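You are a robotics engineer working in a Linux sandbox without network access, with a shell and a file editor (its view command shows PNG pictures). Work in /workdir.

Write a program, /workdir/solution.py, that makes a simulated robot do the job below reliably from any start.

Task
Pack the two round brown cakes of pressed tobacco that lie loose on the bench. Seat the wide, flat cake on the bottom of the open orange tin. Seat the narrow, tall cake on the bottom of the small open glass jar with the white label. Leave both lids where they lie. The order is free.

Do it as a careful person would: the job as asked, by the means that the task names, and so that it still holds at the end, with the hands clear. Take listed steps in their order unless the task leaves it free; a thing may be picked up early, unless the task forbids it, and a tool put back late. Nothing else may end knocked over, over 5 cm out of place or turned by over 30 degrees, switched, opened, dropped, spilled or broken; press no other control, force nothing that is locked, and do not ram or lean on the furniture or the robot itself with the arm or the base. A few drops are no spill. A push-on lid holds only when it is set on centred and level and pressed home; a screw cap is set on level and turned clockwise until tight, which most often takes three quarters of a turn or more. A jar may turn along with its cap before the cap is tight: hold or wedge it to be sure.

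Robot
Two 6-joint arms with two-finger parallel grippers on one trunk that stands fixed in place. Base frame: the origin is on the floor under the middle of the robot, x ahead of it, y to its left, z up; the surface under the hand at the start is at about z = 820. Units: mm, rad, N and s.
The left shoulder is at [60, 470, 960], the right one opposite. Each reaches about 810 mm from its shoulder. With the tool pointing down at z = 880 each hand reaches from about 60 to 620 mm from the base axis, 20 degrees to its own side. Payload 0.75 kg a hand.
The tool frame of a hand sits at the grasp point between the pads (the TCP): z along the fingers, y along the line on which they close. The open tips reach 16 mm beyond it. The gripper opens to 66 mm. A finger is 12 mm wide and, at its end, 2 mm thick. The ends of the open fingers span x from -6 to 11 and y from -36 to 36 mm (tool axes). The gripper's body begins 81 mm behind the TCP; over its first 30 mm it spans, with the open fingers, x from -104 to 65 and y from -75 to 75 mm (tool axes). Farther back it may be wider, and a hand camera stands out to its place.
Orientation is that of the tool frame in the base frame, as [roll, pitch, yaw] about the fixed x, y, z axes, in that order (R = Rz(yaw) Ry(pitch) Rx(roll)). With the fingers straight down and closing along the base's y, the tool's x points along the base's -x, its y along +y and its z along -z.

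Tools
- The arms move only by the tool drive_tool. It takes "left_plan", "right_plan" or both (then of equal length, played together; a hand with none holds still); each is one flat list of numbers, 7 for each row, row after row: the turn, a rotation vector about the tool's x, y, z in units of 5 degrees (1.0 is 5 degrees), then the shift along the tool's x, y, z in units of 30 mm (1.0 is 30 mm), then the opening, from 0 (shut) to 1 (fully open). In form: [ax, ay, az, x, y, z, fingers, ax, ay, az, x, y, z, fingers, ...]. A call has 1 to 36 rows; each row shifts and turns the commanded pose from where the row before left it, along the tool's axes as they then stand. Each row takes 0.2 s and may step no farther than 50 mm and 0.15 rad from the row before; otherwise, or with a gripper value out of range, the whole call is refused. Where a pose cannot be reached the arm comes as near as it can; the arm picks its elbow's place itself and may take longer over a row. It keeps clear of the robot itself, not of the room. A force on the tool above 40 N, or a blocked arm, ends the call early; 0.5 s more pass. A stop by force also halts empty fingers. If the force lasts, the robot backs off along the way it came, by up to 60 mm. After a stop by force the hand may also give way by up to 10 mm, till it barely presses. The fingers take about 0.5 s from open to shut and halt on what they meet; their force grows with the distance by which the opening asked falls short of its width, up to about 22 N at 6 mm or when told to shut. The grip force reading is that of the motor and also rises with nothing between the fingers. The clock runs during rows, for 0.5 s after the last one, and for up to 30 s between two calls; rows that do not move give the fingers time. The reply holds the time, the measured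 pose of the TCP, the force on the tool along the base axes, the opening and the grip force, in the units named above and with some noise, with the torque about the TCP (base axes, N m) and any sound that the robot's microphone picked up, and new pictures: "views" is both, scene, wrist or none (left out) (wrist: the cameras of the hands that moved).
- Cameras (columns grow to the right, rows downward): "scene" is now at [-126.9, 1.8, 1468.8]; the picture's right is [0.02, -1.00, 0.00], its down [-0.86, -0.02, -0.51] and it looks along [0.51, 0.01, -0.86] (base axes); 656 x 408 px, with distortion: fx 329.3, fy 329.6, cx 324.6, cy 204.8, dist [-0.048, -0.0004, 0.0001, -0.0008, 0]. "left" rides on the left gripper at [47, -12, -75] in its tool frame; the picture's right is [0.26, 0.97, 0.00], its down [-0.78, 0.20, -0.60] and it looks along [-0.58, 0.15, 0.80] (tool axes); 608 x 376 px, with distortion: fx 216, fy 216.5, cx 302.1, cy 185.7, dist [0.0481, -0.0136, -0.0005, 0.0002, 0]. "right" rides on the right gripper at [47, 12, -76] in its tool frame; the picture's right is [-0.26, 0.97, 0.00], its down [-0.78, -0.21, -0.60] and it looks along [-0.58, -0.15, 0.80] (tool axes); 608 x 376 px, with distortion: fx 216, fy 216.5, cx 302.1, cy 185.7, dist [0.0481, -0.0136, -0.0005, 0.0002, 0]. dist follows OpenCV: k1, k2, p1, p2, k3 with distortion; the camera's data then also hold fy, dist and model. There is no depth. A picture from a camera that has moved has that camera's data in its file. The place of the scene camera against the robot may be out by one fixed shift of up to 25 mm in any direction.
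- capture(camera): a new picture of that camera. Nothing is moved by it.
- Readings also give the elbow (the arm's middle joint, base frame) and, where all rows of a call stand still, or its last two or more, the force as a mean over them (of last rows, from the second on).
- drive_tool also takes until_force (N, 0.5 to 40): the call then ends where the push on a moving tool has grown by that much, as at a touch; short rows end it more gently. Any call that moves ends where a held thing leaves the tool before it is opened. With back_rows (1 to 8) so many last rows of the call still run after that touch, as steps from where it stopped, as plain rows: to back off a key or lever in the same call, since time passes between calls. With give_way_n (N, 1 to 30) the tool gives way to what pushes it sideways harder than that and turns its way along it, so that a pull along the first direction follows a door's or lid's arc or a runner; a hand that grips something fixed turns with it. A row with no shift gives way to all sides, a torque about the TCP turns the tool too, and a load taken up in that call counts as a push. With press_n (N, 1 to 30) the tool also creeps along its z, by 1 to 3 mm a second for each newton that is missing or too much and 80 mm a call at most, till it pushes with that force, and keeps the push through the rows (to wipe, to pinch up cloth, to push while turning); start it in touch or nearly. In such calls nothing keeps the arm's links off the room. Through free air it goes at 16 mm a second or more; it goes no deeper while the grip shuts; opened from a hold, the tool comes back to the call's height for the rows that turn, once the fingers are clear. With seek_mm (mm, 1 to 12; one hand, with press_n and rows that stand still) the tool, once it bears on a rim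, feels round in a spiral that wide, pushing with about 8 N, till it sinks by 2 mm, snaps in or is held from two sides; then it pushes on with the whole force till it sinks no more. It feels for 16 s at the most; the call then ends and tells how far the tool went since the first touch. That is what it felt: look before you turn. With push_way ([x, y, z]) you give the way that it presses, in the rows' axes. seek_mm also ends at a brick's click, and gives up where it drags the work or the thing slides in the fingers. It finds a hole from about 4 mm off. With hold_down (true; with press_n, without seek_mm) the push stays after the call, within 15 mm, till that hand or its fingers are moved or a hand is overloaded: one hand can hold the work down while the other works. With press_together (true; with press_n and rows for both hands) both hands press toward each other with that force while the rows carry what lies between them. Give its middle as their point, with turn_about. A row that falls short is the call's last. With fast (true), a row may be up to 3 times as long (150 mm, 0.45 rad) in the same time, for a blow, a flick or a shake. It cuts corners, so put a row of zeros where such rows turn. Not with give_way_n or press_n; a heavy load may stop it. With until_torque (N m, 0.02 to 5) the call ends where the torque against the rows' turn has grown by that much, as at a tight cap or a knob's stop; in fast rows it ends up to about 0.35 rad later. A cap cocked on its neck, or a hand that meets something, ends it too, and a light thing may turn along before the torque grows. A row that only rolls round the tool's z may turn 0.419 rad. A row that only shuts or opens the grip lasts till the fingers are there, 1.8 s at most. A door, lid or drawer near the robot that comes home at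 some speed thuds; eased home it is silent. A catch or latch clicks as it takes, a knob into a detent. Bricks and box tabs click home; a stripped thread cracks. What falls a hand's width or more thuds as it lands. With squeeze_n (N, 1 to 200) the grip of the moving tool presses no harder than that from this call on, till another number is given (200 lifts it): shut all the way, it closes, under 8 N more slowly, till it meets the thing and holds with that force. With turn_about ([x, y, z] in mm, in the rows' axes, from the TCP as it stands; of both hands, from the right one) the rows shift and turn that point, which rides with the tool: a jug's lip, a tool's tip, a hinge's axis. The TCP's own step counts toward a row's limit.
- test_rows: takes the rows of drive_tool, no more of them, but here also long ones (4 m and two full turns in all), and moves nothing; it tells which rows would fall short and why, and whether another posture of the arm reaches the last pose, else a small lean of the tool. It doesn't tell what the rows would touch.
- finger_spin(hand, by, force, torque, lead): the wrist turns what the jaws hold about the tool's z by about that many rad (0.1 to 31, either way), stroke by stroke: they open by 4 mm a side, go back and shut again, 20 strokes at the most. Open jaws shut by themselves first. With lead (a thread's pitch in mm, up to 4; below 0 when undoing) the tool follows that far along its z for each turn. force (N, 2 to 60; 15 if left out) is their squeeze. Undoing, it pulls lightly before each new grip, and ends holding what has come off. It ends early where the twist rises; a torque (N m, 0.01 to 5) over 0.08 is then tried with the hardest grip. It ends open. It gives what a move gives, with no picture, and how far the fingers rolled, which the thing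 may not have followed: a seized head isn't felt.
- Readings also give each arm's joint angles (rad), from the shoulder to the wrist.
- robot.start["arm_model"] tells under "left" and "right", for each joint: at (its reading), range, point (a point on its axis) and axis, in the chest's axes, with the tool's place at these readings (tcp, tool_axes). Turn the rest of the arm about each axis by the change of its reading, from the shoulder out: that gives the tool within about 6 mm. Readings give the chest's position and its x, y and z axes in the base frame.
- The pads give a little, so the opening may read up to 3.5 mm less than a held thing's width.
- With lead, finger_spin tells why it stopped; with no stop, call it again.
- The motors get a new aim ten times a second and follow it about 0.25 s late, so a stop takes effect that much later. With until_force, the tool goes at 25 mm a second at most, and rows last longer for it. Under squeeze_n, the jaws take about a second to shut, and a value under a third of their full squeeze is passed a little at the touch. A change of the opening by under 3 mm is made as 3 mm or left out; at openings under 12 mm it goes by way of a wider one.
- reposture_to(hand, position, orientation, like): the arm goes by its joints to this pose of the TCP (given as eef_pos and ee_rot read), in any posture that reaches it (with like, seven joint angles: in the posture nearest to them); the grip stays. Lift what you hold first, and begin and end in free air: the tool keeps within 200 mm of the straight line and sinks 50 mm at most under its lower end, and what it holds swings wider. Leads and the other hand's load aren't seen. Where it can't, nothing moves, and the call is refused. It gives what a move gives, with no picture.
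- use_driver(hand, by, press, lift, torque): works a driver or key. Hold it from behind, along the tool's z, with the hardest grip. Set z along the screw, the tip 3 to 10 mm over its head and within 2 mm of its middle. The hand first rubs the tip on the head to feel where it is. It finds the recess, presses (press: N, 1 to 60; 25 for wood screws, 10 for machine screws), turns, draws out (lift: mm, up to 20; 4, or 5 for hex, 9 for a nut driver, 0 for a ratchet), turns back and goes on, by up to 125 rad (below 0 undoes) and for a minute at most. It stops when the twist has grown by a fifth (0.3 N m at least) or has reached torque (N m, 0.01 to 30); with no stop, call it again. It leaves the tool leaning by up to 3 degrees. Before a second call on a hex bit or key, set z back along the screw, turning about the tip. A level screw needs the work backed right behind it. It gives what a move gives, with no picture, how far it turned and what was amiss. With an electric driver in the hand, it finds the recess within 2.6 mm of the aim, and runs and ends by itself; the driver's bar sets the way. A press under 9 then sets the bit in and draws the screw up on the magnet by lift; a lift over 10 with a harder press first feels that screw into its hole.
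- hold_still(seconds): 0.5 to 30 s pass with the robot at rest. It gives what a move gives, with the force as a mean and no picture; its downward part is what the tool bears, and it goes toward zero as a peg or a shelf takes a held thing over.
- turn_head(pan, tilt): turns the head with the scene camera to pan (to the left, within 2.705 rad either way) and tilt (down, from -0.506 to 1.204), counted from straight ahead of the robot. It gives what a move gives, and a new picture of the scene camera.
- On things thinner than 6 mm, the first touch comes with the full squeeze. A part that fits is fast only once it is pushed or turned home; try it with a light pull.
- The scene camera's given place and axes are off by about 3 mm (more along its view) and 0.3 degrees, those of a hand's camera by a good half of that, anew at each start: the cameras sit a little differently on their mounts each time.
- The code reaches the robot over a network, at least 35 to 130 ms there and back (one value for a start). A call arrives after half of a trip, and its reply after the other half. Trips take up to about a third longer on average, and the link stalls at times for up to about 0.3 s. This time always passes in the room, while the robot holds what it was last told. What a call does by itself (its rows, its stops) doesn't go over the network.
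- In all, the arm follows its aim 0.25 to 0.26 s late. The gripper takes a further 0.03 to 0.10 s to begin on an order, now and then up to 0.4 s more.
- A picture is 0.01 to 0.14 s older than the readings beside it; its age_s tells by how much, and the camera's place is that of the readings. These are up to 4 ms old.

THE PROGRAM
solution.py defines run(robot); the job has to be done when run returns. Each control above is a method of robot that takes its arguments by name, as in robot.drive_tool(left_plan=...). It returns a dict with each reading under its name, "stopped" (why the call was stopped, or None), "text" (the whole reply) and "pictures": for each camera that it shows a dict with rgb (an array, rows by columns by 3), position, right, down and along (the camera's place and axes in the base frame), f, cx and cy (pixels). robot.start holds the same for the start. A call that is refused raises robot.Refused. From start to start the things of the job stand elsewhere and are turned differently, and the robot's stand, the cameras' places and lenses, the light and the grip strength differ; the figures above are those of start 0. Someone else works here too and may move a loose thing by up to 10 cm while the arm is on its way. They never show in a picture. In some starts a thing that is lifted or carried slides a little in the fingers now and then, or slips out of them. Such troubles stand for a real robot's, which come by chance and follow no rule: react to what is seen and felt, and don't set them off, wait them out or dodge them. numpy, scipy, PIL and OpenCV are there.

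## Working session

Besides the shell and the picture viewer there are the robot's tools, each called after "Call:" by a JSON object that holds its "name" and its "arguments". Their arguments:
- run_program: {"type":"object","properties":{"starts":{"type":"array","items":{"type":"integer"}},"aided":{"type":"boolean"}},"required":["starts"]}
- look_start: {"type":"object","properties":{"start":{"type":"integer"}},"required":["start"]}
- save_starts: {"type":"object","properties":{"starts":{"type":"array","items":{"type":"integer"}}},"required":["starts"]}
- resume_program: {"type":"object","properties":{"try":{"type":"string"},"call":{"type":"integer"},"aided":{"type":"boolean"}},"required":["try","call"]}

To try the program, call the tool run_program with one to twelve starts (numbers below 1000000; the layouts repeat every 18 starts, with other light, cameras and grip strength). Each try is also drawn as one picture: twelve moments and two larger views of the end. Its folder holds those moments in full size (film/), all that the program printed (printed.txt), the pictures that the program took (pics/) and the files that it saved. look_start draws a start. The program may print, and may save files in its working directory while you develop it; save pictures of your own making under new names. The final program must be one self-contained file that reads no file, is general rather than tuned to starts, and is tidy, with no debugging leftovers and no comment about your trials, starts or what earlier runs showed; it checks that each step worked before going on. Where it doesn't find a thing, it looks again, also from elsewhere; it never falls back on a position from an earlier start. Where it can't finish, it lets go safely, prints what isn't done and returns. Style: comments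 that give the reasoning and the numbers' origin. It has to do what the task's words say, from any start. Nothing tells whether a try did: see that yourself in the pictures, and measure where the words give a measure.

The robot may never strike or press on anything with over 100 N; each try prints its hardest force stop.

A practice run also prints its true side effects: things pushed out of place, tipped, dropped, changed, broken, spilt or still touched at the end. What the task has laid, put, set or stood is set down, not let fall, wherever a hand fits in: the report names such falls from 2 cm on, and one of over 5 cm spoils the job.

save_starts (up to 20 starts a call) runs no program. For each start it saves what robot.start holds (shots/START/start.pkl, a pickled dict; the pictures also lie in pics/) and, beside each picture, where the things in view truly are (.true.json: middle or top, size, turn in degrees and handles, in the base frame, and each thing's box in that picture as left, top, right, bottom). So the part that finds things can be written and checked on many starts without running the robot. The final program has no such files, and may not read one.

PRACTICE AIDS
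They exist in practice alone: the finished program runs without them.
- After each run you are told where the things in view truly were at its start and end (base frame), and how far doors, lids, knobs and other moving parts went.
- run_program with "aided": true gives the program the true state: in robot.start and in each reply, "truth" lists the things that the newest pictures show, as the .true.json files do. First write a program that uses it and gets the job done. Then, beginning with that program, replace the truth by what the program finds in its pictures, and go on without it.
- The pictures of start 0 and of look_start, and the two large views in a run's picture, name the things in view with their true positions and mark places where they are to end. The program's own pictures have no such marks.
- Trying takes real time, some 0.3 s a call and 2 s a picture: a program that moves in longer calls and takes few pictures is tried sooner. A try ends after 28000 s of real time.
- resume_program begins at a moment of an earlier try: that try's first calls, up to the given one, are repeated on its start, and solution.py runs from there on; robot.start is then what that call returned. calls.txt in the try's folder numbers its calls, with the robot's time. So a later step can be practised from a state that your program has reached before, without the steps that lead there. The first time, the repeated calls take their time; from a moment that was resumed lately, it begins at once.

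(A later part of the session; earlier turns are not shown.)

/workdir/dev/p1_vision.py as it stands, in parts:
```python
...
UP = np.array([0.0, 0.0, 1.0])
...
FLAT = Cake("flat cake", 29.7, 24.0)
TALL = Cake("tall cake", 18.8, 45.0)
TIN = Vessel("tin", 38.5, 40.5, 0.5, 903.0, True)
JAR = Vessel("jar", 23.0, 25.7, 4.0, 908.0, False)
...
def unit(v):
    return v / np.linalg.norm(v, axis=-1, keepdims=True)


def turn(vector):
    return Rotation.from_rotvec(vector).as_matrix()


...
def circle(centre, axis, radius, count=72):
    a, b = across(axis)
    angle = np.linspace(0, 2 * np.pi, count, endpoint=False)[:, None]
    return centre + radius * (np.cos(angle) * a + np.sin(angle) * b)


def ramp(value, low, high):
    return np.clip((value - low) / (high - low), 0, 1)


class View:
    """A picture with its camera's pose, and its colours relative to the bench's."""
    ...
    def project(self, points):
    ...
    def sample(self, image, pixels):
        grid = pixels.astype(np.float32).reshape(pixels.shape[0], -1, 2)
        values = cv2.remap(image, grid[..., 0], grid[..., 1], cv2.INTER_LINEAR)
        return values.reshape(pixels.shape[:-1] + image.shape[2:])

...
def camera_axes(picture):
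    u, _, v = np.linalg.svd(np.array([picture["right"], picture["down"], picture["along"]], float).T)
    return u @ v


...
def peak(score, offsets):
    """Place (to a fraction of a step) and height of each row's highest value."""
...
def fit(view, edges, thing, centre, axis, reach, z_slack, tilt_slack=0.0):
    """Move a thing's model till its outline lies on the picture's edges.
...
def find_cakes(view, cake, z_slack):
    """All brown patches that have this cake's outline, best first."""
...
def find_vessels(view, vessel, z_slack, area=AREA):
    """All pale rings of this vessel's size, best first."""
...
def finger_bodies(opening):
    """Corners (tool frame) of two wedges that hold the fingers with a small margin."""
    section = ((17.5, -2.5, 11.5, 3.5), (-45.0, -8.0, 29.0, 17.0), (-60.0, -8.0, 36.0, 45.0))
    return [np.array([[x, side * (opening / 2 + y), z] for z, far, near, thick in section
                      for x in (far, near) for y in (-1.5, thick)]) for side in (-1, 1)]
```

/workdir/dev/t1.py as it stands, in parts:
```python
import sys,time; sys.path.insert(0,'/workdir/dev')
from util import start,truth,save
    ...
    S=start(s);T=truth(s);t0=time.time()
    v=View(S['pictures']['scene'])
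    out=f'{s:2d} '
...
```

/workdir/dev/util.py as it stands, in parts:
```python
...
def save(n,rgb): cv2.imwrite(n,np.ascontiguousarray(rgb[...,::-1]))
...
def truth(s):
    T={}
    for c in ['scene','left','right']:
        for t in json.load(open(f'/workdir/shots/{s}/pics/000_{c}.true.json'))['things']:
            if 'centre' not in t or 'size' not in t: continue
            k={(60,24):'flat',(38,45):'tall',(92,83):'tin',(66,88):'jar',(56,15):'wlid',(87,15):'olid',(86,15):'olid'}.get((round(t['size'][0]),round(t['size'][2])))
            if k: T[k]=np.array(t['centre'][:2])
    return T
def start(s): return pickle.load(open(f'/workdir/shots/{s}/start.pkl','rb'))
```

View /tmp/b.png

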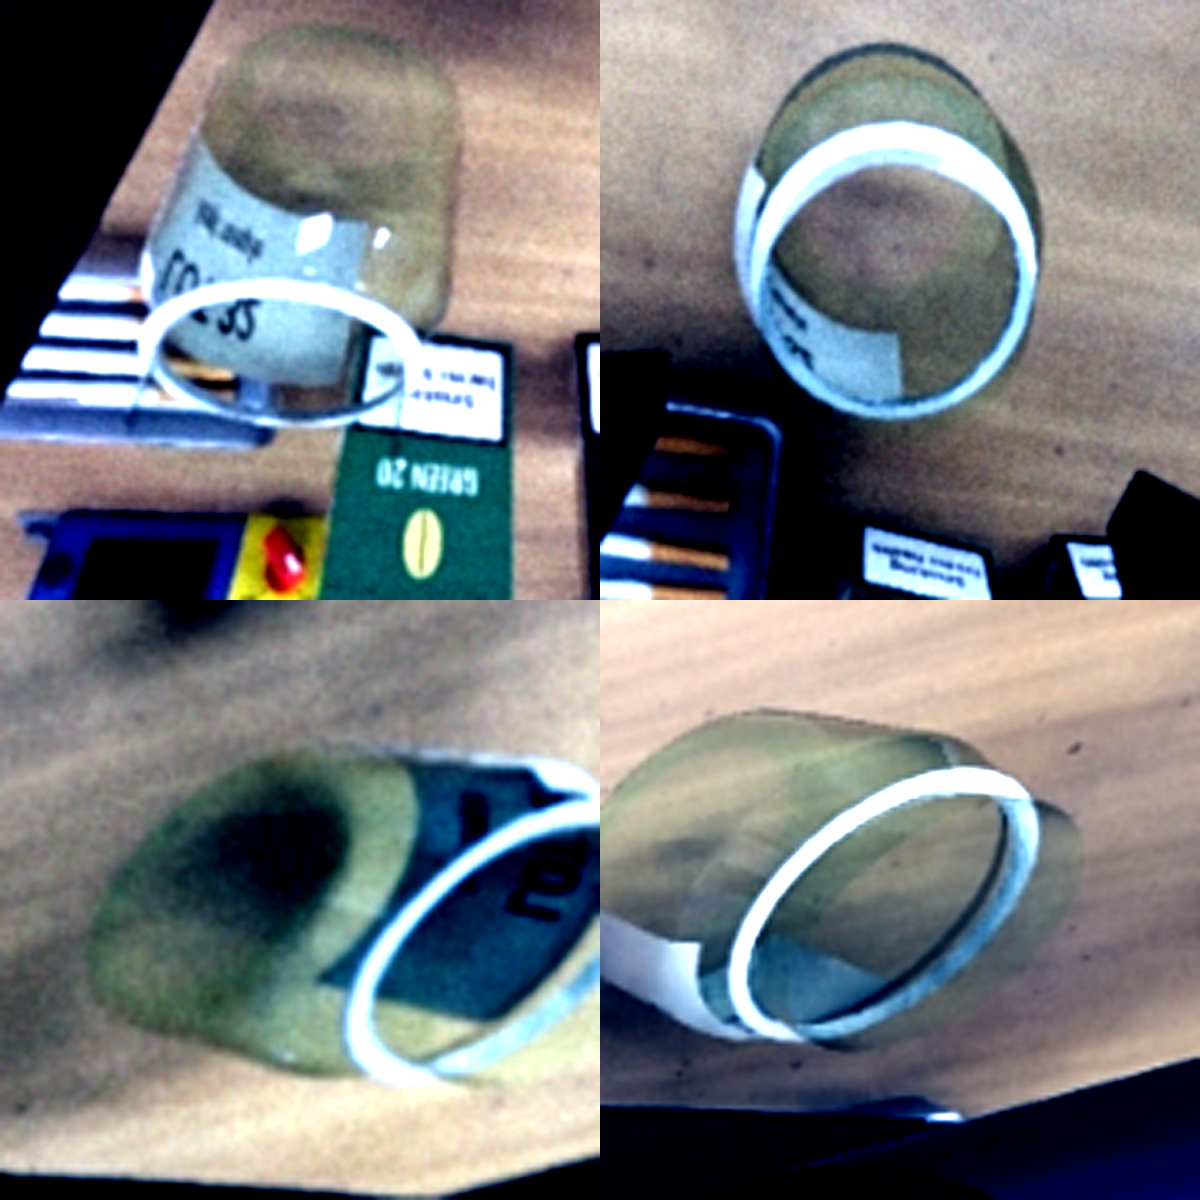

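```bash
cd /workdir; cat > dev/t2.py <<'EOF'
import sys,time; sys.path.insert(0,'/workdir/dev')
from util import start,truth,save
from p1_vision import *
from scipy.optimize import least_squares
np.set_printoptions(suppress=True,precision=2,linewidth=200)
def pts(v,edges,th,g):
    P,n,sh,w,seen=edges(v,th,g.centre,g.axis,2.5)
    k=w>0.5
    return P[k]-g.centre,n[k],(v.project(P)+n*sh[:,None])[k]
data=[]
J=JAR._replace(inner=24.5,outer=28,rim=885.)
for s in range(18):
    S=start(s);T=truth(s)
    v=View(S['pictures']['scene']);d={}
    for k,c in (('flat',FLAT),('tall',TALL)):
        g=max(find_cakes(v,c,3),key=lambda f:f[1].quality)[1]
        if g.quality>0.9: d[k]=pts(v,cake_edges,c,g)
    for k,c in (('tin',TIN),('jar',J)):
        g=find_vessels(v,c,3)[0][1]; d[k]=pts(v,rim_edges,c,g)
    data.append((v,v.position.copy(),v.axes.copy(),T,d))
def res(x):
    zt,st,zj,sj,sf,sl=x[:6];out=[]
    for i,(v,p,A,T,d) in enumerate(data):
        y=x[6+6*i:12+6*i]
        v.position=p+y[:3];v.axes=turn(np.radians(y[3:]))@A
        for k,(P,n,uv) in d.items():
            z,sc={'flat':(832,sf),'tall':(842.5,sl),'tin':(zt,st),'jar':(zj,sj)}[k]
            r=np.sum((v.project(P*[sc,sc,1]+[*T[k],z])-uv)*n,1)
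            out.append(r*0.5)
        out.append(y/[15,15,15,.25,.25,.25])
    return np.concatenate(out)
x=least_squares(res,np.r_[903,1,885,1,1,1,np.zeros(108)],loss='soft_l1',f_scale=1).x
print('tin z',x[0],'mid r',x[1]*39.5,'jar top z',x[2],'mid r',x[3]*26.25,'flat r',x[4]*FLAT.radius,'tall r',x[5]*TALL.radius)
print(x[6:].reshape(-1,6)[:6],x[6:].reshape(-1,6).mean(0))
EOF
python3 dev/t2.py
```

```text
tin z 904.8415000148399 mid r 39.79391328373643 jar top z 895.254331373932 mid r 26.13547623996549 flat r 28.944230472268 tall r 18.177549531298446
[[  6.51  13.65   4.87  -0.02  -0.     0.12]
 [ 11.87   5.88   6.54   0.03  -0.08   0.05]
 [  8.17  -1.53   0.56  -0.07   0.04   0.17]
 [ 14.99   5.43   7.09   0.     0.    -0.08]
 [-18.44  -5.69   7.71   0.05   0.03  -0.17]
 [ -3.08  16.21   3.2    0.16   0.01  -0.15]] [-2.91  1.02  4.73  0.05  0.01 -0.02]
```

```bash
cd /workdir; cat > dev/exp2.py <<'EOF'
import numpy as np, pickle
from scipy.spatial.transform import Rotation as Rot
def pose(r, h):
    return np.array(r[h+'_eef_pos'],float), Rot.from_euler('xyz', r[h+'_ee_rot']).as_matrix()
def rows(p0,R0,p1,R1,grip,step=30,n=None,still=0):
    rv=Rot.from_matrix(R0.T@R1).as_rotvec()
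    n=n or max(1,int(np.ceil(max(np.linalg.norm(p1-p0)/step,np.linalg.norm(rv)/0.12))))
    out=[];R=R0
    for i in range(n):
        d=R.T@((p1-p0)/n)
        out+=list(rv/n/np.radians(5))+list(d/30)+[grip]
        R=R@Rot.from_rotvec(rv/n).as_matrix()
    out+=[0,0,0,0,0,0,grip]*still
    return [float(x) for x in out]
DOWN=np.diag([-1.,1,-1])
def ori(h,p,spin=0,lean=0):
    s=np.array([60,470 if h=='left' else -470])
    az=np.arctan2(p[1]-s[1],p[0]-s[0])
    return Rot.from_euler('ZY',[az+np.radians(spin),-np.radians(lean)]).as_matrix()@DOWN
def run(robot):
    log=[];r=robot.start
    T={}
    for t in r['truth']:
        if 'centre' in t and 'size' in t:
            k={(60,24):'flat',(38,45):'tall',(92,83):'tin',(66,88):'jar'}.get((round(t['size'][0]),round(t['size'][2])))
            if k: T[k]=np.array(t['centre'][:2])
    cmd={h:pose(r,h) for h in ('left','right')}
    def go(h,p,R,g,views=None,tag='',**k):
        p=np.array(p,float)
        kw={h+'_plan':rows(*cmd[h],p,R,g,still=1)}
        if views: kw['views']=views
        r=robot.drive_tool(**kw,**k)
        cmd[h]=(p,R)
        if r['stopped']: print(tag,r['stopped'])
        log.append((tag,h,p,R,r))
        return r
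    for h,y in (('left',300),('right',-300)): go(h,[300,y,1100],ori(h,(300,y)),1)
    for h,c,v,y in (('right','flat','tin',-300),('left','tall','jar',300)):
        C,V=T[c],T[v]
        for z in (1040,1000,965,935): go(h,[*C,z],ori(h,C),1,'wrist',c)
        go(h,[*C,1000],ori(h,C),1)
        for z in (1000,965,935): go(h,[*C,z],ori(h,C,60 if h=='left' else -60),1,'wrist',c+'_spin')
        go(h,[*C,1040],ori(h,C),1)
        for z in (1040,1005,975,950): go(h,[*V,z],ori(h,V),1,'wrist',v)
        R=ori(h,V)
        go(h,np.r_[V,950]+R[:,0]*40,R,1,'wrist',v+'_back')
        go(h,np.r_[V,950]+R[:,0]*90,R,1,'wrist',v+'_back')
        go(h,np.r_[V,1000]+R[:,0]*90,ori(h,V,0,20),1,'wrist',v+'_lean')
        go(h,np.r_[V,950],ori(h,V,0,20),1,'wrist',v+'_lean')
        go(h,[300,y,1100],ori(h,(300,y)),1)
    pickle.dump((T,log),open('log.pkl','wb'))
EOF
cp dev/exp2.py solution.py
```

```text
(no output)
```

Call:
{"name": "run_program", "arguments": {"starts": [0,3,5], "aided": true}}

```text
start 0: the program ran to its end; ended at 56 s after 38 calls; force stops 0; side effects: none; picture: runs/003_start0/film.png
truly, at the start (base frame, mm): pressed tobacco cake middle [345.0, -285.0, 832.0], turned 77.0 degrees; tin open top [386.0, -156.0, 824.0], turned 45.0 degrees; pressed tobacco cake middle [249.0, 201.0, 842.0], turned -89.0 degrees; jar top [366.0, 165.0, 824.0], turned 41.0 degrees; tobacco tin middle [386.0, -156.0, 861.0], turned 45.0 degrees; sample jar middle [366.0, 165.0, 864.0], turned 41.0 degrees; second flip-top pack lid middle [490.0, 200.0, 915.0], turned to -0.0 degrees (shut 0.0, open 130.0); cigarette middle [450.0, 80.0, 828.0], turned -89.0 degrees; flip-top pack middle [490.0, 200.0, 860.0], turned -98.0 degrees; cigarette middle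 [473.0, 80.0, 828.0], turned -88.0 degrees; flip-top pack lid middle [510.0, 283.0, 904.0], turned to 115.0 degrees (shut 0.0, open 130.0); cigarette tray middle [485.0, 80.0, 829.0], turned -90.0 degrees; cigarette middle [496.0, 80.0, 828.0], turned -91.0 degrees; flip-top pack middle [480.0, 280.0, 860.0], turned -85.0 degrees; tobacco pouch middle [554.0, -100.0, 826.0]; lid middle [350.0, 330.0, 827.0], turned -90.0 degrees
truly, at the end (base frame, mm): pressed tobacco cake middle [345.0, -285.0, 832.0], turned 77.0 degrees; pressed tobacco cake middle [249.0, 201.0, 842.0], turned -89.0 degrees; jar top [366.0, 165.0, 824.0], turned 41.0 degrees; lid middle [350.0, 330.0, 827.0], turned -90.0 degrees; second flip-top pack lid middle [490.0, 200.0, 915.0], turned to -0.0 degrees (shut 0.0, open 130.0); flip-top pack lid middle [510.0, 283.0, 904.0], turned to 115.0 degrees (shut 0.0, open 130.0); sample jar middle [366.0, 165.0, 864.0], turned 41.0 degrees; flip-top pack middle [480.0, 280.0, 860.0], turned -85.0 degrees; tobacco tin middle [386.0, -156.0, 861.0], turned 45.0 degrees; flip-top pack middle [490.0, 200.0, 860.0], turned -98.0 degrees; cigarette pack middle [485.0, 380.0, 831.0], turned -87.0 degrees; cigarette pack middle [485.0, 465.0, 831.0], turned -94.0 degrees; lid middle [550.0, -280.0, 827.0], turned -90.0 degrees; cigarette middle [450.0, 80.0, 828.0], turned -89.0 degrees; cigarette middle [473.0, 80.0, 828.0], turned -88.0 degrees; cigarette tray middle [485.0, 80.0, 829.0], turned -90.0 degrees
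truly, parts that move: second flip-top pack lid turns from 0 (shut) to 130 (open) degrees: -0 at the start, -0 to -0 on the way, -0 at the end; flip-top pack lid turns from 0 (shut) to 130 (open) degrees: 115 at the start, 115 to 115 on the way, 115 at the end; stationery drawer slides from 0 (shut) to 348 (open) mm: 0 at the start, 0 to 0 on the way, 0 at the end; pouch sealer timer dial turns from 0 (shut) to 120 (open) degrees: 0 at the start, 0 to 0 on the way, 0 at the end; bench scale tare button slides from 0 (shut) to 2 (open) mm: -0 at the start, -0 to -0 on the way, -0 at the end; pouch drawer slides from 0 (shut) to 348 (open) mm: 0 at the start, 0 to 0 on the way, 0 at the end

start 3: the program ran to its end; ended at 59 s after 38 calls; force stops 0; side effects: none; picture: runs/003_start3/film.png
truly, at the start (base frame, mm): pressed tobacco cake middle [279.0, -196.0, 832.0], turned 8.0 degrees; tin open top [264.0, -19.0, 824.0], turned -2.0 degrees; pressed tobacco cake middle [273.0, 162.0, 842.0], turned -140.0 degrees; jar top [355.0, 187.0, 824.0], turned 4.0 degrees; tobacco tin middle [264.0, -19.0, 861.0], turned -2.0 degrees; sample jar middle [355.0, 187.0, 864.0], turned 4.0 degrees; second flip-top pack lid middle [472.0, 200.0, 915.0], turned to -0.0 degrees (shut 0.0, open 130.0); tobacco pouch middle [554.0, -100.0, 826.0]; cigarette middle [432.0, 80.0, 828.0], turned -89.0 degrees; cigarette middle [455.0, 80.0, 828.0], turned -88.0 degrees; flip-top pack middle [472.0, 200.0, 860.0], turned -98.0 degrees; cigarette tray middle [467.0, 80.0, 829.0], turned -90.0 degrees; cigarette middle [478.0, 80.0, 828.0], turned -91.0 degrees; lid middle [332.0, 330.0, 827.0], turned -90.0 degrees; flip-top pack lid middle [492.0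, 283.0, 904.0], turned to 115.0 degrees (shut 0.0, open 130.0); lid middle [550.0, -280.0, 827.0], turned -90.0 degrees
truly, at the end (base frame, mm): pressed tobacco cake middle [279.0, -196.0, 832.0], turned 8.0 degrees; tin open top [264.0, -19.0, 824.0], turned -2.0 degrees; pressed tobacco cake middle [273.0, 162.0, 842.0], turned -140.0 degrees; jar top [355.0, 187.0, 824.0], turned 4.0 degrees; lid middle [332.0, 330.0, 827.0], turned -90.0 degrees; second flip-top pack lid middle [472.0, 200.0, 915.0], turned to -0.0 degrees (shut 0.0, open 130.0); sample jar middle [355.0, 187.0, 864.0], turned 4.0 degrees; flip-top pack lid middle [492.0, 283.0, 904.0], turned to 115.0 degrees (shut 0.0, open 130.0); flip-top pack middle [462.0, 280.0, 860.0], turned -85.0 degrees; flip-top pack middle [472.0, 200.0, 860.0], turned -98.0 degrees; cigarette pack middle [467.0, 380.0, 831.0], turned -87.0 degrees; cigarette pack middle [467.0, 465.0, 831.0], turned -94.0 degrees; cigarette middle [432.0, 80.0, 828.0], turned -89.0 degrees; lid middle [550.0, -280.0, 827.0], turned -90.0 degrees; tobacco tin middle [264.0, -19.0, 861.0], turned -2.0 degrees; cigarette middle [455.0, 80.0, 828.0], turned -88.0 degrees
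truly, parts that move: second flip-top pack lid turns from 0 (shut) to 130 (open) degrees: -0 at the start, -0 to -0 on the way, -0 at the end; flip-top pack lid turns from 0 (shut) to 130 (open) degrees: 115 at the start, 115 to 115 on the way, 115 at the end; stationery drawer slides from 0 (shut) to 348 (open) mm: 0 at the start, 0 to 0 on the way, 0 at the end

start 5: the program ran to its end; ended at 58 s after 38 calls; force stops 0; side effects: none; picture: runs/003_start5/film.png
truly, at the start (base frame, mm): pressed tobacco cake middle [373.0, -298.0, 832.0], turned 67.0 degrees; tin open top [381.0, -122.0, 824.0], turned -127.0 degrees; pressed tobacco cake middle [257.0, 140.0, 842.0], turned -5.0 degrees; jar top [359.0, 226.0, 824.0], turned 164.0 degrees; sample jar middle [359.0, 226.0, 864.0], turned 164.0 degrees; second flip-top pack lid middle [521.0, 200.0, 915.0], turned to -0.0 degrees (shut 0.0, open 130.0); tobacco tin middle [381.0, -122.0, 861.0], turned -127.0 degrees; cigarette middle [481.0, 80.0, 828.0], turned -89.0 degrees; cigarette middle [504.0, 80.0, 828.0], turned -88.0 degrees; flip-top pack middle [521.0, 200.0, 860.0], turned -98.0 degrees; cigarette tray middle [516.0, 80.0, 829.0], turned -90.0 degrees; cigarette middle [527.0, 80.0, 828.0], turned -91.0 degrees; flip-top pack lid middle [541.0, 283.0, 904.0], turned to 115.0 degrees (shut 0.0, open 130.0); lid middle [381.0, 330.0, 827.0], turned -90.0 degrees; flip-top pack middle [511.0, 280.0, 860.0], turned -85.0 degrees; torn cigarette middle [550.0, 80.0, 828.0], turned -87.0 degrees
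truly, at the end (base frame, mm): pressed tobacco cake middle [373.0, -298.0, 832.0], turned 67.0 degrees; pressed tobacco cake middle [257.0, 140.0, 842.0], turned -5.0 degrees; jar top [359.0, 226.0, 824.0], turned 164.0 degrees; sample jar middle [359.0, 226.0, 864.0], turned 164.0 degrees; lid middle [381.0, 330.0, 827.0], turned -90.0 degrees; second flip-top pack lid middle [521.0, 200.0, 915.0], turned to -0.0 degrees (shut 0.0, open 130.0); flip-top pack lid middle [541.0, 283.0, 904.0], turned to 115.0 degrees (shut 0.0, open 130.0); tobacco tin middle [381.0, -122.0, 861.0], turned -127.0 degrees; flip-top pack middle [511.0, 280.0, 860.0], turned -85.0 degrees; flip-top pack middle [521.0, 200.0, 860.0], turned -98.0 degrees; cigarette pack middle [516.0, 380.0, 831.0], turned -87.0 degrees; lid middle [550.0, -280.0, 827.0], turned -90.0 degrees; cigarette pack middle [516.0, 465.0, 831.0], turned -94.0 degrees; cigarette middle [481.0, 80.0, 828.0], turned -89.0 degrees; cigarette middle [504.0, 80.0, 828.0], turned -88.0 degrees; cigarette tray middle [516.0, 80.0, 829.0], turned -90.0 degrees
truly, parts that move: second flip-top pack lid turns from 0 (shut) to 130 (open) degrees: -0 at the start, -0 to -0 on the way, -0 at the end; flip-top pack lid turns from 0 (shut) to 130 (open) degrees: 115 at the start, 115 to 115 on the way, 115 at the end; stationery drawer slides from 0 (shut) to 348 (open) mm: 0 at the start, 0 to 0 on the way, 0 at the end; bench scale tare button slides from 0 (shut) to 2 (open) mm: -0 at the start, -0 to -0 on the way, -0 at the end; pouch sealer timer dial turns from 0 (shut) to 120 (open) degrees: 0 at the start, 0 to 0 on the way, 0 at the end; pouch drawer slides from 0 (shut) to 348 (open) mm: 0 at the start, 0 to 0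 on the way, 0 at the end
```

```bash
cd /workdir; sed -i 's/^JAR = .*/JAR = Vessel("jar", 24.8, 27.8, 3.0, 894.0, False)/' dev/p1_vision.py; cat > dev/t3.py <<'EOF'
import sys,time,pickle; sys.path.insert(0,'/workdir/dev')
from util import start,truth,save
from p1_vision import *
np.set_printoptions(suppress=True,precision=1,linewidth=200)
def hand(r,h): return np.array(r[h+'_eef_pos'],float), Rotation.from_euler('xyz', r[h+'_ee_rot']).as_matrix()
def view(r,h):
    p,R=hand(r,h)
    return View(r['pictures'][h],fingers=[p+f@R.T for f in finger_bodies(r[h+'_grip_width'])])
TH={'flat':FLAT,'tall':TALL,'tin':TIN,'jar':JAR}
def see(v,k,T):
    th=TH[k]
    if k in('flat','tall'):
        f=[g for o,g in find_cakes(v,th,10) if np.linalg.norm(g.centre[:2]-T[k])<45]
        return fit(v,cake_edges,th,f[0].centre,UP,3,30,0.1) if f else None
    f=find_vessels(v,th,10,(T[k][0]-90,T[k][0]+90,T[k][1]-90,T[k][1]+90))
    return fit(v,rim_edges,th,f[0][1].centre,UP,4,30,0.1) if f else None
if __name__=='__main__':
  for s in map(int,sys.argv[1:]):
    T,L=pickle.load(open(f'runs/003_start{s}/log.pkl','rb'))
    for tag,h,p,R,r in L:
        if not tag: continue
        k=tag.split('_')[0];v=view(r,h);g=see(v,k,T)
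        if g is None: print(tag,None);continue
        z={'flat':832,'tall':842.5,'tin':903,'jar':JAR.rim}[k]
        print(f'{tag:10s}',p[2].round(),g.centre-[*T[k],z],'axis',np.degrees(g.axis[:2]),f'q {g.quality:.2f} seen {g.seen:.2f}')
EOF
python3 dev/t3.py 0 3
```

```text
flat       1040.0 [-2.7  8.8 -1.9] axis [-1.3 -2.4] q 0.98 seen 1.00
flat       1000.0 [-2.6  7.8 -1.8] axis [-1.4 -2.4] q 0.99 seen 1.00
flat       965.0 [-2.5  6.9 -2.4] axis [-1.7 -2.4] q 1.00 seen 1.00
flat       935.0 [-2.1  6.2 -2.3] axis [-1.9 -2.6] q 1.00 seen 1.00
flat_spin  1000.0 [-2.6  8.2 -2.5] axis [-0.7 -1.1] q 1.00 seen 1.00
flat_spin  965.0 [-2.4  7.4 -2.1] axis [-1.4 -1. ] q 1.00 seen 1.00
flat_spin  935.0 [-2.   6.  -2.2] axis [-1.5 -0.4] q 1.00 seen 1.00
tin        1040.0 [-5.4  7.   1.3] axis [-3.1  1.5] q 0.78 seen 1.00
tin        1005.0 [-5.1  6.4  0.9] axis [-3.2  1.4] q 0.75 seen 1.00
tin        975.0 [-5.   5.3  1. ] axis [-3.3  0.4] q 0.71 seen 0.97
tin        950.0 [-4.2  4.6  1. ] axis [-1.7 -0.5] q 0.70 seen 0.91
tin_back   950.0 [-4.2  4.7  3.6] axis [ 1.9 -3. ] q 0.90 seen 0.83
tin_back   950.0 [-4.6  6.2  3.9] axis [ 1.  -2.7] q 0.86 seen 1.00
tin_lean   1000.0 [-4.8  5.6  5.6] axis [ 0.8 -2.3] q 0.89 seen 0.96
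tin_lean   950.0 [-2.6  2.8  3.3] axis [ 0.5 -1.9] q 0.87 seen 0.96
tall       1040.0 [-15.8 -10.8  -2.9] axis [2.4 3.6] q 0.98 seen 1.00
tall       1000.0 [-12.6  -9.   -4.4] axis [2.5 3.3] q 0.99 seen 1.00
tall       965.0 [-9.8 -6.8 -3.8] axis [2.3 3.4] q 1.00 seen 1.00
tall       935.0 [-7.4 -4.9 -3.4] axis [2.  3.3] q 1.00 seen 1.00
tall_spin  1000.0 [-12.9  -6.8  -3.9] axis [2.4 2.2] q 1.00 seen 1.00
tall_spin  965.0 [-11.1  -5.2  -3.3] axis [1.8 2. ] q 1.00 seen 1.00
tall_spin  935.0 [-8.4 -3.4 -3.6] axis [1.8 2. ] q 1.00 seen 1.00
jar        1040.0 [-8.6 -8.2  2.7] axis [4.5 1.8] q 1.00 seen 1.00
jar        1005.0 [-7.1 -6.2  2.2] axis [4.  3.2] q 0.99 seen 1.00
jar        975.0 [-5.3 -4.6  1.4] axis [1.2 2.7] q 0.97 seen 1.00
jar        950.0 [-3.9 -2.8  1.4] axis [1.4 4.2] q 0.90 seen 1.00
jar_back   950.0 [-1.9  0.2  1.9] axis [3.6 2.8] q 0.94 seen 1.00
jar_back   950.0 [0.5 2.2 0.3] axis [2.9 2.7] q 0.96 seen 1.00
jar_lean   1000.0 [-2.  -1.1  0.8] axis [3.3 3.4] q 1.00 seen 1.00
jar_lean   950.0 [-1.2  0.   1.1] axis [3.2 2.3] q 0.83 seen 1.00
flat       1040.0 [ 17.3 -14.7  -9.9] axis [-3.5  0.6] q 0.94 seen 1.00
flat       1000.0 [ 15.3 -13.1 -10.5] axis [-3.8  1.4] q 1.00 seen 1.00
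flat       965.0 [ 13.  -11.4 -10.1] axis [-4.   1.7] q 1.00 seen 1.00
flat       935.0 [ 11.3 -10.2 -10.5] axis [-3.4  2. ] q 1.00 seen 1.00
flat_spin  1000.0 [ 11.  -14.  -10.9] axis [-2.9  2.6] q 1.00 seen 1.00
flat_spin  965.0 [  9.5 -12.7 -10.6] axis [-3.3  2.5] q 1.00 seen 1.00
flat_spin  935.0 [  7.5 -11.2 -10.3] axis [-3.1  2.6] q 1.00 seen 1.00
tin        1040.0 [ 13.2  -5.3 -10. ] axis [-4.8  2.3] q 0.80 seen 1.00
tin        1005.0 [11.2 -4.7 -9.5] axis [-4.5  3.4] q 0.90 seen 1.00
tin        975.0 [ 9.8 -3.7 -9.6] axis [-4.5  3.6] q 0.88 seen 1.00
tin        950.0 [ 8.6 -3.5 -9.5] axis [-4.8  3.2] q 0.89 seen 1.00
tin_back   950.0 [ 6.7 -2.7 -9.5] axis [-3.   1.5] q 0.93 seen 1.00
tin_back   950.0 [ 5.4 -1.1 -9.9] axis [-3.5  2. ] q 0.99 seen 1.00
tin_lean   1000.0 [  8.4  -1.4 -10.6] axis [-3.3  1.6] q 0.99 seen 1.00
tin_lean   950.0 [ 6.6 -1.9 -9.5] axis [-3.2  1.8] q 0.95 seen 1.00
tall       1040.0 [ 7.1  5.1 -2.3] axis [-1.7 -0.9] q 1.00 seen 1.00
tall       1000.0 [ 6.4  4.4 -2.4] axis [-1.6 -1.1] q 1.00 seen 1.00
tall       965.0 [ 5.7  3.5 -2.5] axis [-1.6 -1.1] q 1.00 seen 1.00
tall       935.0 [ 5.1  2.9 -2.1] axis [-1.7 -0.9] q 1.00 seen 1.00
tall_spin  1000.0 [ 7.8  4.1 -2.3] axis [-1.8 -2. ] q 1.00 seen 1.00
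tall_spin  965.0 [ 7.5  3.9 -2.9] axis [-1.5 -2. ] q 1.00 seen 1.00
tall_spin  935.0 [ 6.8  3.2 -2.2] axis [-1.7 -2. ] q 1.00 seen 1.00
jar        1040.0 [4.9 3.9 2.6] axis [1.3 1. ] q 0.98 seen 1.00
jar        1005.0 [4.3 3.4 2.2] axis [-0.2  1.7] q 0.96 seen 1.00
jar        975.0 [4.  2.5 2.2] axis [0.3 0.8] q 0.95 seen 1.00
jar        950.0 [3.  1.9 2.8] axis [-0.3 -0.1] q 0.97 seen 1.00
jar_back   950.0 [3.  0.8 0.6] axis [-0.3 -1.3] q 0.96 seen 1.00
jar_back   950.0 [ 1.8  0.2 -0.2] axis [ 0.  -1.8] q 1.00 seen 1.00
jar_lean   1000.0 [ 2.   2.  -0.1] axis [-0.1 -1.7] q 1.00 seen 1.00
jar_lean   950.0 [2.1 1.2 0.5] axis [ 0.2 -1.3] q 0.93 seen 1.00
```

```bash
cd /workdir; cat > dev/draw.py <<'EOF'
import numpy as np, cv2
def crop(v,edges,th,g,size=400,pad=1.35):
    P,n,sh,w,seen=edges(v,th,g.centre,g.axis,2.5)
    uv=v.project(P);c=(uv.max(0)+uv.min(0))/2;half=max(uv.max(0)-uv.min(0))/2*pad;k=size/2/half
    M=np.array([[k,0,size/2-k*c[0]],[0,k,size/2-k*c[1]]])
    im=cv2.warpAffine(v.rgb,M,(size,size),flags=cv2.INTER_CUBIC)
    fr=cv2.warpAffine(v.free,M,(size,size))
    im[...,2]+=(1-fr)*50
    im=np.clip(im,0,255).astype(np.uint8)
    for p,nn,s,ww in zip(uv,n,sh,w):
        a=(p-c)*k+size/2;b=(p+nn*s-c)*k+size/2
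        cv2.circle(im,tuple(np.round(a).astype(int).tolist()),1,(0,255,0),-1)
        if ww>0.3 and abs(s)>0.6: cv2.circle(im,tuple(np.round(b).astype(int).tolist()),1,(255,0,0),-1)
    return im
def sheet(ims,cols):
    ims=list(ims)
    while len(ims)%cols: ims.append(np.zeros_like(ims[0]))
    return np.vstack([np.hstack(ims[i:i+cols]) for i in range(0,len(ims),cols)])
EOF
python3 -c "
import sys; sys.path.insert(0,'dev')
from t3 import *
from draw import *
ims=[]
for s in (0,3):
    T,L=pickle.load(open(f'runs/003_start{s}/log.pkl','rb'))
    L=[l for l in L if l[0]]
    for i in (3,8,11,18,24,27):
        tag,h,p,R,r=L[i];k=tag.split('_')[0];v=view(r,h);g=see(v,k,T)
        ims.append(crop(v,cake_edges if k in('flat','tall') else rim_edges,TH[k],g))
save('/tmp/b.png',sheet(ims,3))
"
```

```text
(no output)
```

View /tmp/b.png

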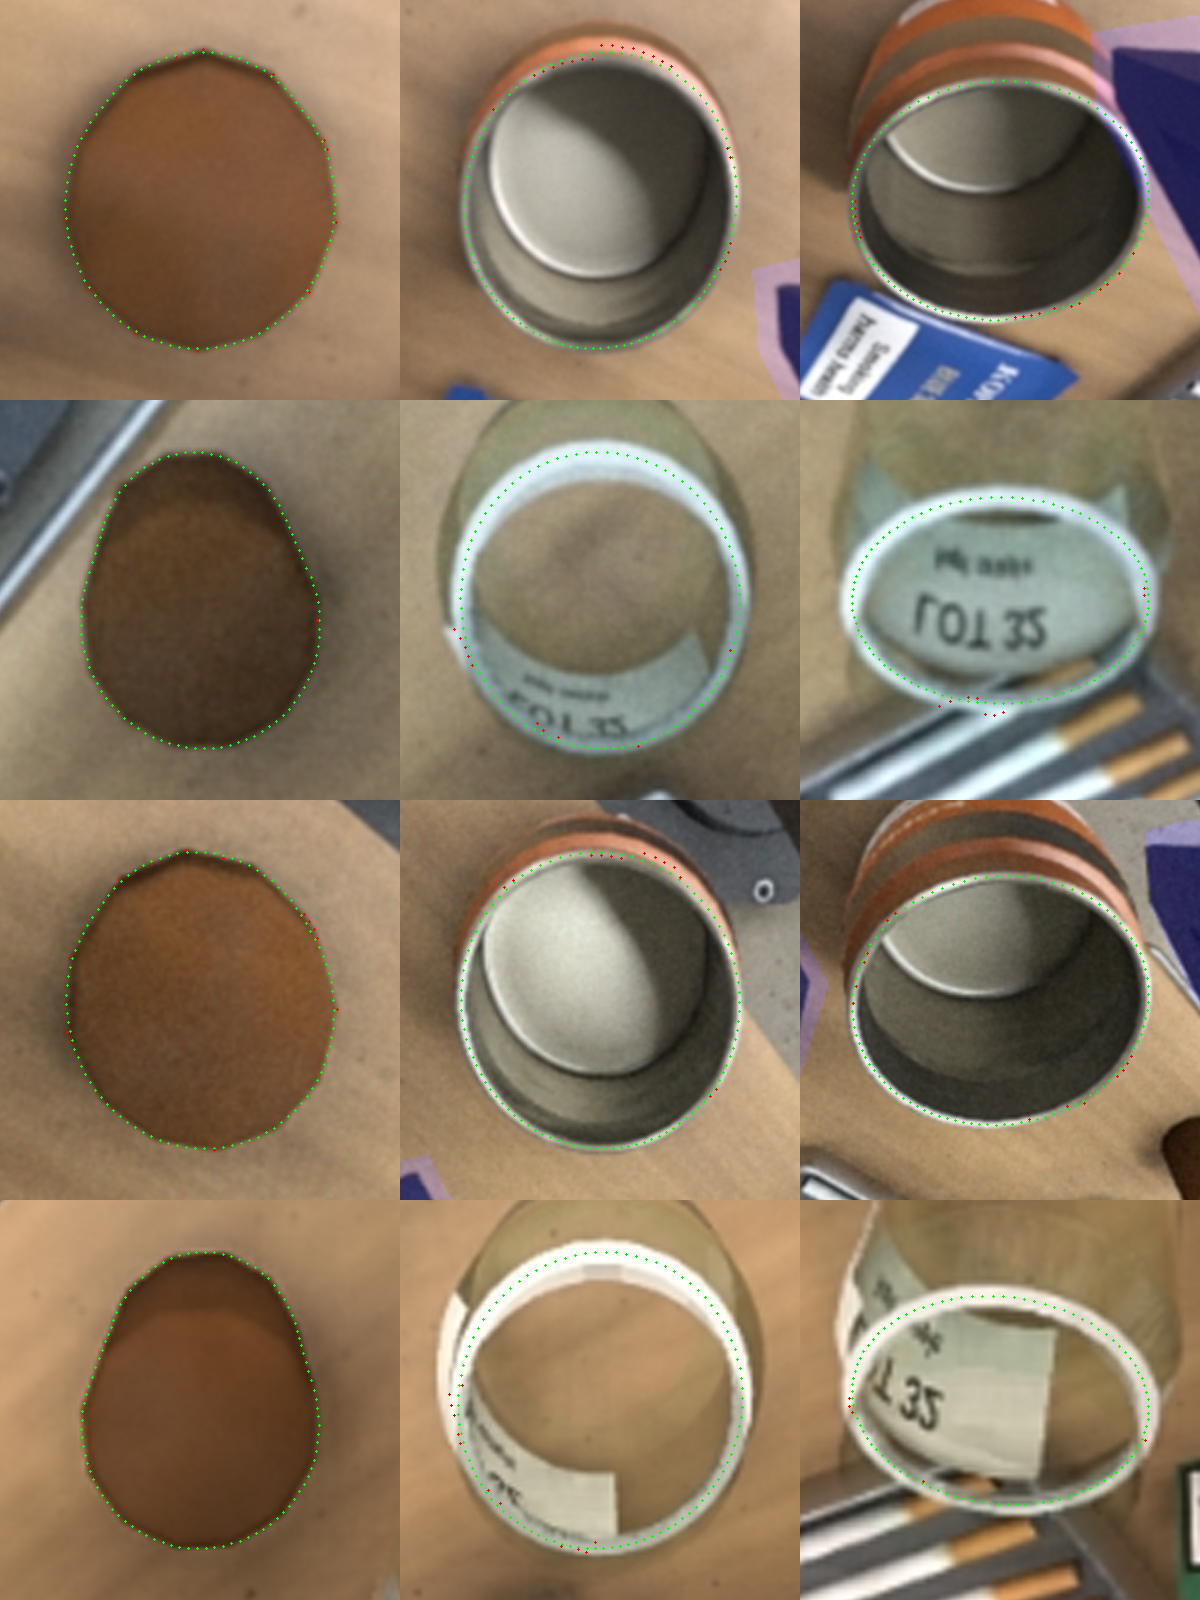

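```bash
cd /workdir; cat > dev/t4.py <<'EOF'
import sys; sys.path.insert(0,'/workdir/dev')
from t3 import *
from scipy.optimize import least_squares
from scipy.sparse import lil_matrix
np.set_printoptions(suppress=True,precision=2,linewidth=200)
Z={'flat':832,'tall':842.5,'tin':903,'jar':JAR.rim}
data=[]
for s in (0,3,5):
    T,L=pickle.load(open(f'runs/003_start{s}/log.pkl','rb'))
    for tag,h,p,R,r in L:
        if not tag: continue
        v=view(r,h);d={};ax=None
        for k in TH:
            g=see(v,k,T)
            if g is None or g.quality<0.7 or g.seen<0.6: continue
            P,n,sh,w,seen=(cake_edges if k in('flat','tall') else rim_edges)(v,TH[k],g.centre,g.axis,2.5)
            m=(w>0.5)&(abs(sh)<1.3)
            Q=Rotation.align_vectors([UP],[g.axis])[0].as_matrix()
            d[k]=((P[m]-g.centre)@Q.T,n[m],(v.project(P)+n*sh[:,None])[m])
            if k==tag.split('_')[0]: ax=g.axis
        if len(d)>=2: data.append((s,tag,h,v,v.position.copy(),v.axes.copy(),hand(r,h)[0],T,d,ax))
def res(x):
    zt,st,zj,sj,sf,sl,bias,hf,hl=x[:9];out=[]
    for i,(s,tag,h,v,p,A,tcp,T,d,ax) in enumerate(data):
        y=x[9+6*i:15+6*i];Q=turn(np.radians(y[3:]))
        v.position=tcp+Q@(p-tcp)+y[:3];v.axes=Q@A
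        o=[]
        for k,(P,n,uv) in d.items():
            z,sc,b,hs={'flat':(832,sf,bias,hf),'tall':(842.5,sl,bias,hl),'tin':(903,st,0,1),'jar':(zj,sj,0,1)}[k]
            o.append(np.sum((v.project(P*[sc,sc,hs]+[*T[k],z])-uv)*n,1)+b)
        o.append(y/[20,20,20,5,5,5]);out.append(np.concatenate(o))
    res.n=[len(o) for o in out]
    return np.concatenate(out)
x0=np.r_[903,1,JAR.rim,1,1,1,0,1,1,np.zeros(6*len(data))];res(x0)
S=lil_matrix((sum(res.n),len(x0)),dtype=int);a=0
for i,n in enumerate(res.n): S[a:a+n,:9]=1;S[a:a+n,9+6*i:15+6*i]=1;a+=n
x=least_squares(res,x0,jac_sparsity=S,x_scale='jac',max_nfev=60,tr_options=dict(atol=1e-12,btol=1e-12,maxiter=2000)).x
print('rms',res(x).std(),'tin mid r',x[1]*39.5,'jar z',x[2],'mid r',x[3]*26.3,'flat r',x[4]*FLAT.radius,'tall r',x[5]*TALL.radius,'bias',x[6],'h',x[7]*24,x[8]*45)
for i,(s,tag,h,v,p,A,tcp,T,d,ax) in enumerate(data):
    y=x[9+6*i:15+6*i];Q=turn(np.radians(y[3:]))
    print(s,f'{tag:10s}',int(tcp[2]),len(d),y.round(1),'axis err',None if ax is None else np.degrees((Q@ax)[:2]).round(1))
EOF
python3 dev/t4.py
```

```text
rms 0.35525201416145546 tin mid r 39.31369322484065 jar z 894.0119911643313 mid r 26.117629209051138 flat r 29.070626266628395 tall r 18.446386320953486 bias 0.1253087748395208 h 21.85554016424705 42.01933696289575
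0 tin_back   945 2 [ 2.9 -2.  -3.5 -2.3 -1.1 -1.8] axis err [-0.2 -0.4]
0 tall       1046 3 [ 4.2  0.5  0.3  2.6 -3.4 -3.1] axis err [-0.9  1. ]
0 tall       1005 3 [ 4.1  0.3  0.8  2.5 -3.2 -3.8] axis err [-0.6  0.7]
0 tall       970 4 [ 3.8  0.2  0.9  2.4 -3.  -4.3] axis err [-0.5  0.9]
0 tall       941 4 [ 3.  -0.3  0.5  2.3 -2.9 -4.7] axis err [-0.7  0.9]
0 tall_spin  995 2 [ 5.6 -0.1  0.4  2.4 -3.  -4.2] axis err [-0.6 -0.2]
0 tall_spin  971 2 [ 4.8 -0.9  0.7  2.4 -3.  -4.4] axis err [-1.2 -0.4]
0 tall_spin  942 2 [ 3.5 -1.4  0.7  2.5 -3.1 -4.8] axis err [-1.2 -0.5]
0 jar_back   946 2 [ 1.7 -0.5  0.5  3.4 -2.7 -4.3] axis err [ 0.2 -0.8]
3 tin        1042 3 [-2.  -1.2  9.3  2.5  4.3 -0.8] axis err [-0.5 -0.2]
3 tin        1006 3 [-2.7  0.1  9.2  2.5  4.3 -1.2] axis err [-0.2  0.9]
3 tin        977 3 [-3.3  0.5  9.5  2.5  4.3 -1.6] axis err [-0.1  1.2]
3 tin        958 3 [-3.6  1.1  9.1  2.5  4.2 -1.8] axis err [-0.5  0.8]
3 tin_back   940 3 [-4.3  1.8  8.6  2.5  3.9 -2.2] axis err [ 0.9 -1. ]
3 tin_back   943 4 [-4.9  1.7  7.9  2.5  3.7 -2.4] axis err [ 0.3 -0.5]
3 tin_lean   995 3 [-3.4 -0.4  8.   2.7  3.9 -2.1] axis err [ 0.6 -1.1]
3 tin_lean   953 2 [-3.   0.1  9.   2.2  3.2 -2.3] axis err [ 0.  -0.4]
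3 tall       1042 2 [-0.2 -2.  -2.4 -1.1  1.8  1.5] axis err [0.1 0.1]
3 tall       1007 2 [-0.3 -1.6 -2.1 -1.2  1.9  1.5] axis err [0.3 0.1]
3 tall_spin  993 2 [-4.5  0.4 -1.5 -1.7  1.   0.9] axis err [-0.8 -0.3]
3 tall_spin  972 2 [-4.7 -0.2 -1.3 -1.5  0.9  1.1] axis err [-0.6 -0.5]
3 tall_spin  942 2 [-3.8 -1.3 -1.7 -0.8  1.2  1.7] axis err [-0.5 -1.2]
3 jar_back   944 2 [-2.7 -0.6 -1.4 -1.5  0.8  1.5] axis err [0.5 0.2]
3 jar_lean   998 2 [-2.  -0.7 -0.8 -1.7  0.8  1.5] axis err [0.8 0. ]
5 tin_back   944 2 [ 0.8 -2.6 -2.  -1.3 -0.1 -2.7] axis err [-0.2 -0.4]
5 tall       1041 4 [ 0.7 -2.1  0.1  0.6 -1.1 -2.2] axis err [-0.2  0.8]
5 tall       1006 4 [-0.2 -2.6  0.1  0.7 -1.4 -2.4] axis err [-0.3  0.6]
5 tall       971 4 [-0.3 -2.7  0.7  0.8 -1.3 -2.5] axis err [-0.5  0.5]
5 tall       941 4 [-0.7 -2.7  0.2  0.8 -1.3 -2.5] axis err [-0.6  0.5]
5 tall_spin  992 2 [ 1.9 -2.5  0.6  0.8 -1.1 -2.4] axis err [-0.6 -0.2]
5 tall_spin  971 2 [ 2.3 -1.9  0.4  0.5 -0.9 -2.5] axis err [-0.2  0.1]
5 jar        1037 2 [ 1.3 -1.2 -0.6  0.7 -0.6 -2.2] axis err [ 1.3 -0.6]
5 jar_lean   998 2 [ 0.6 -0.7 -0.4  0.9 -1.3 -2.8] axis err [0.4 0.5]
```

```bash
cd /workdir; cat > dev/t5.py <<'EOF'
import sys; sys.path.insert(0,'/workdir/dev')
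from t3 import *
from scipy.optimize import least_squares
np.set_printoptions(suppress=True,precision=2,linewidth=200)
def local(r,h):
    p,R=hand(r,h);c=r['pictures'][h]
    return R.T@(c['position']-p),R.T@camera_axes(c)
T,L=pickle.load(open(f'runs/003_start0/log.pkl','rb'))
print('start',local(start(0),'right')[0])
o0,A0=local(start(0),'right')
for tag,h,p,R,r in L[2:20]:
    if tag: o,A=local(r,h);print(tag,o,np.degrees(Rotation.from_matrix(A@A0.T).as_rotvec()),r['pictures'][h]['age_s'])
print(np.array([local(start(s),'right')[0] for s in range(18)]).T)
EOF
python3 dev/t5.py
```

```text
start [ 48.31  12.27 -75.8 ]
flat [ 48.3   12.83 -75.35] [ 0.   -0.05  0.02] 0.047
flat [ 48.36  12.93 -75.4 ] [ 0.01 -0.09  0.01] 0.042
flat [ 48.39  13.09 -75.55] [0.02 0.04 0.01] 0.027
flat [ 48.2   13.23 -75.55] [ 0.01 -0.05  0.03] 0.021
flat_spin [ 48.1  11.9 -75.5] [-0.07 -0.02  0.01] 0.026
flat_spin [ 48.29  11.86 -75.67] [-0.08 -0.04 -0.03] 0.044
flat_spin [ 47.98  11.9  -75.47] [-0.08 -0.07 -0.01] 0.028
tin [ 48.2   13.36 -75.5 ] [ 0.1  -0.08  0.01] 0.033
tin [ 48.09  12.91 -75.16] [-0.01 -0.04 -0.02] 0.051
tin [ 48.07  13.22 -75.51] [ 0.01 -0.04  0.03] 0.022
tin [ 48.27  12.94 -75.67] [ 0.   -0.1   0.01] 0.04
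tin_back [ 48.15  12.99 -75.44] [ 0.01 -0.02  0.01] 0.035
tin_back [ 48.13  12.99 -75.53] [ 0.   -0.07 -0.02] 0.019
tin_lean [ 48.29  13.16 -75.76] [-0.01 -0.06 -0.09] 0.048
tin_lean [ 48.13  13.08 -75.89] [-0.03 -0.08 -0.08] 0.043
[[ 48.31  48.27  47.81  48.71  46.03  48.46  46.67  45.77  45.11  47.11  46.11  48.51  47.38  47.26  48.52  45.86  45.71  48.67]
 [ 12.27  13.13  13.4   13.37  11.75  11.28  11.52  12.9   12.17  10.97  12.82  11.21  14.08  11.33  12.85  11.47  11.74  11.48]
 [-75.8  -75.36 -75.67 -75.81 -75.39 -75.58 -75.75 -75.66 -75.52 -75.43 -75.99 -75.41 -75.22 -75.38 -75.32 -75.6  -75.75 -75.12]]
```

```bash
cd /workdir; cat > dev/t6.py <<'EOF'
import sys; sys.path.insert(0,'/workdir/dev')
from t3 import *
from scipy.optimize import least_squares
np.set_printoptions(suppress=True,precision=2,linewidth=200)
def lview(r,h):
    p,R=hand(r,h);c=r['pictures'][h]
    v=View(c);v.position=np.array([47,12 if h=='right' else -12,-75.5]);v.axes=R.T@camera_axes(c)
    return v
def model(m,w):
    nx,nz,fx,fz,y0,t,sx,sy,bx=m
    P=[];D=[]
    for s in (-1,1):
        N=np.array([nx,s*(w/2+y0),nz]);F=np.array([fx,s*(w/2+y0),fz]);O=N+[0,s*t,0]
        for a,b,rng in ((N,F,np.linspace(.2,.8,10)),(O,O+np.array([sx,s*sy,-1])*25,np.linspace(.12,1,12)),(F,F+np.array([bx,0,-1])*25,np.linspace(.12,1,12))):
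            for u in rng: P.append(a+(b-a)*u);D.append(b-a)
    return np.array(P),unit(np.array(D))
def meas(v,m,w,sh,reach):
    P,D=model(m,w);P=P+sh;uv=v.project(P);tg=unit(v.project(P+D*.1)-uv);n=np.c_[tg[:,1],-tg[:,0]]
    for k in (slice(0,34),slice(34,68)):
        n[k]*=np.sign(np.sum(n[k]*(uv[k]-uv[k].mean(0)),1))[:,None]
    off=np.arange(-reach,reach+.1,.5);g=v.rgb.mean(-1)
    at=lambda e:v.sample(g,uv[:,None]+n[:,None]*(off+e)[:,None])
    s,h=peak((at(.9)-at(-.9))*(at(-2.5)<85),off)
    return n,uv+n*s[:,None],ramp(h,10,30)
pics=[]
for s in range(18):
    for h in('left','right'): pics.append([(lview(start(s),h),66)])
L=pickle.load(open('runs/002_start0/log.pkl','rb'))
for h in('left','right'):
    pics.append([(lview(r,h),r[h+'_grip_width']) for t,hh,p,R,r in L if hh==h and t in('half','ves960b','cake900')])
m0=np.array([8.5,15.5,-1.5,15.5,0,1.,.27,.21,-.08]);x=np.r_[m0,np.zeros(3*len(pics))]
for reach in (6,4,2.5,2):
    obs=[[meas(v,x[:9],w,x[9+3*i:12+3*i],reach) for v,w in g] for i,g in enumerate(pics)]
    def res(x):
        o=[(x[:9]-m0)/[5,5,5,5,2,2,.1,.1,.1]]
        for i,g in enumerate(pics):
            sh=x[9+3*i:12+3*i]
            for (v,w),(n,uv,wt) in zip(g,obs[i]):
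                o.append(np.sum((v.project(model(x[:9],w)[0]+sh)-uv)*n,1)*wt*2)
            o.append(sh/1.5)
        return np.concatenate(o)
    x=least_squares(res,x,loss='soft_l1',max_nfev=12).x
    print(x[:9],np.median(abs(res(x)))/2)
S=x[9:].reshape(-1,3)
print('left',S[:36:2].mean(0),S[:36:2].std(0),'right',S[1:36:2].mean(0),S[1:36:2].std(0));print(S[:2],S[-2:])
EOF
python3 dev/t6.py
```

```text
[ 8.77 15.07 -1.44 15.27 -0.13  1.22  0.21  0.39 -0.16] 0.32039709523653714
[ 7.53 17.3  -2.44 17.47  0.6   2.28  0.21  0.4  -0.18] 0.26192989406627615
[ 7.53 17.36 -2.47 17.48  0.61  2.23  0.21  0.41 -0.18] 0.2654227171310084
[ 7.62 17.13 -2.35 17.25  0.52  2.25  0.21  0.41 -0.18] 0.2577400771293354
left [-0.06  0.13  0.5 ] [0.98 1.18 1.57] right [ 0.19 -0.92 -0.57] [1.27 1.4  1.72]
[[-1.07  1.95 -0.02]
 [-0.22  0.05 -1.39]] [[-1.04  1.84 -0.09]
 [-0.31  0.06 -1.43]]
```

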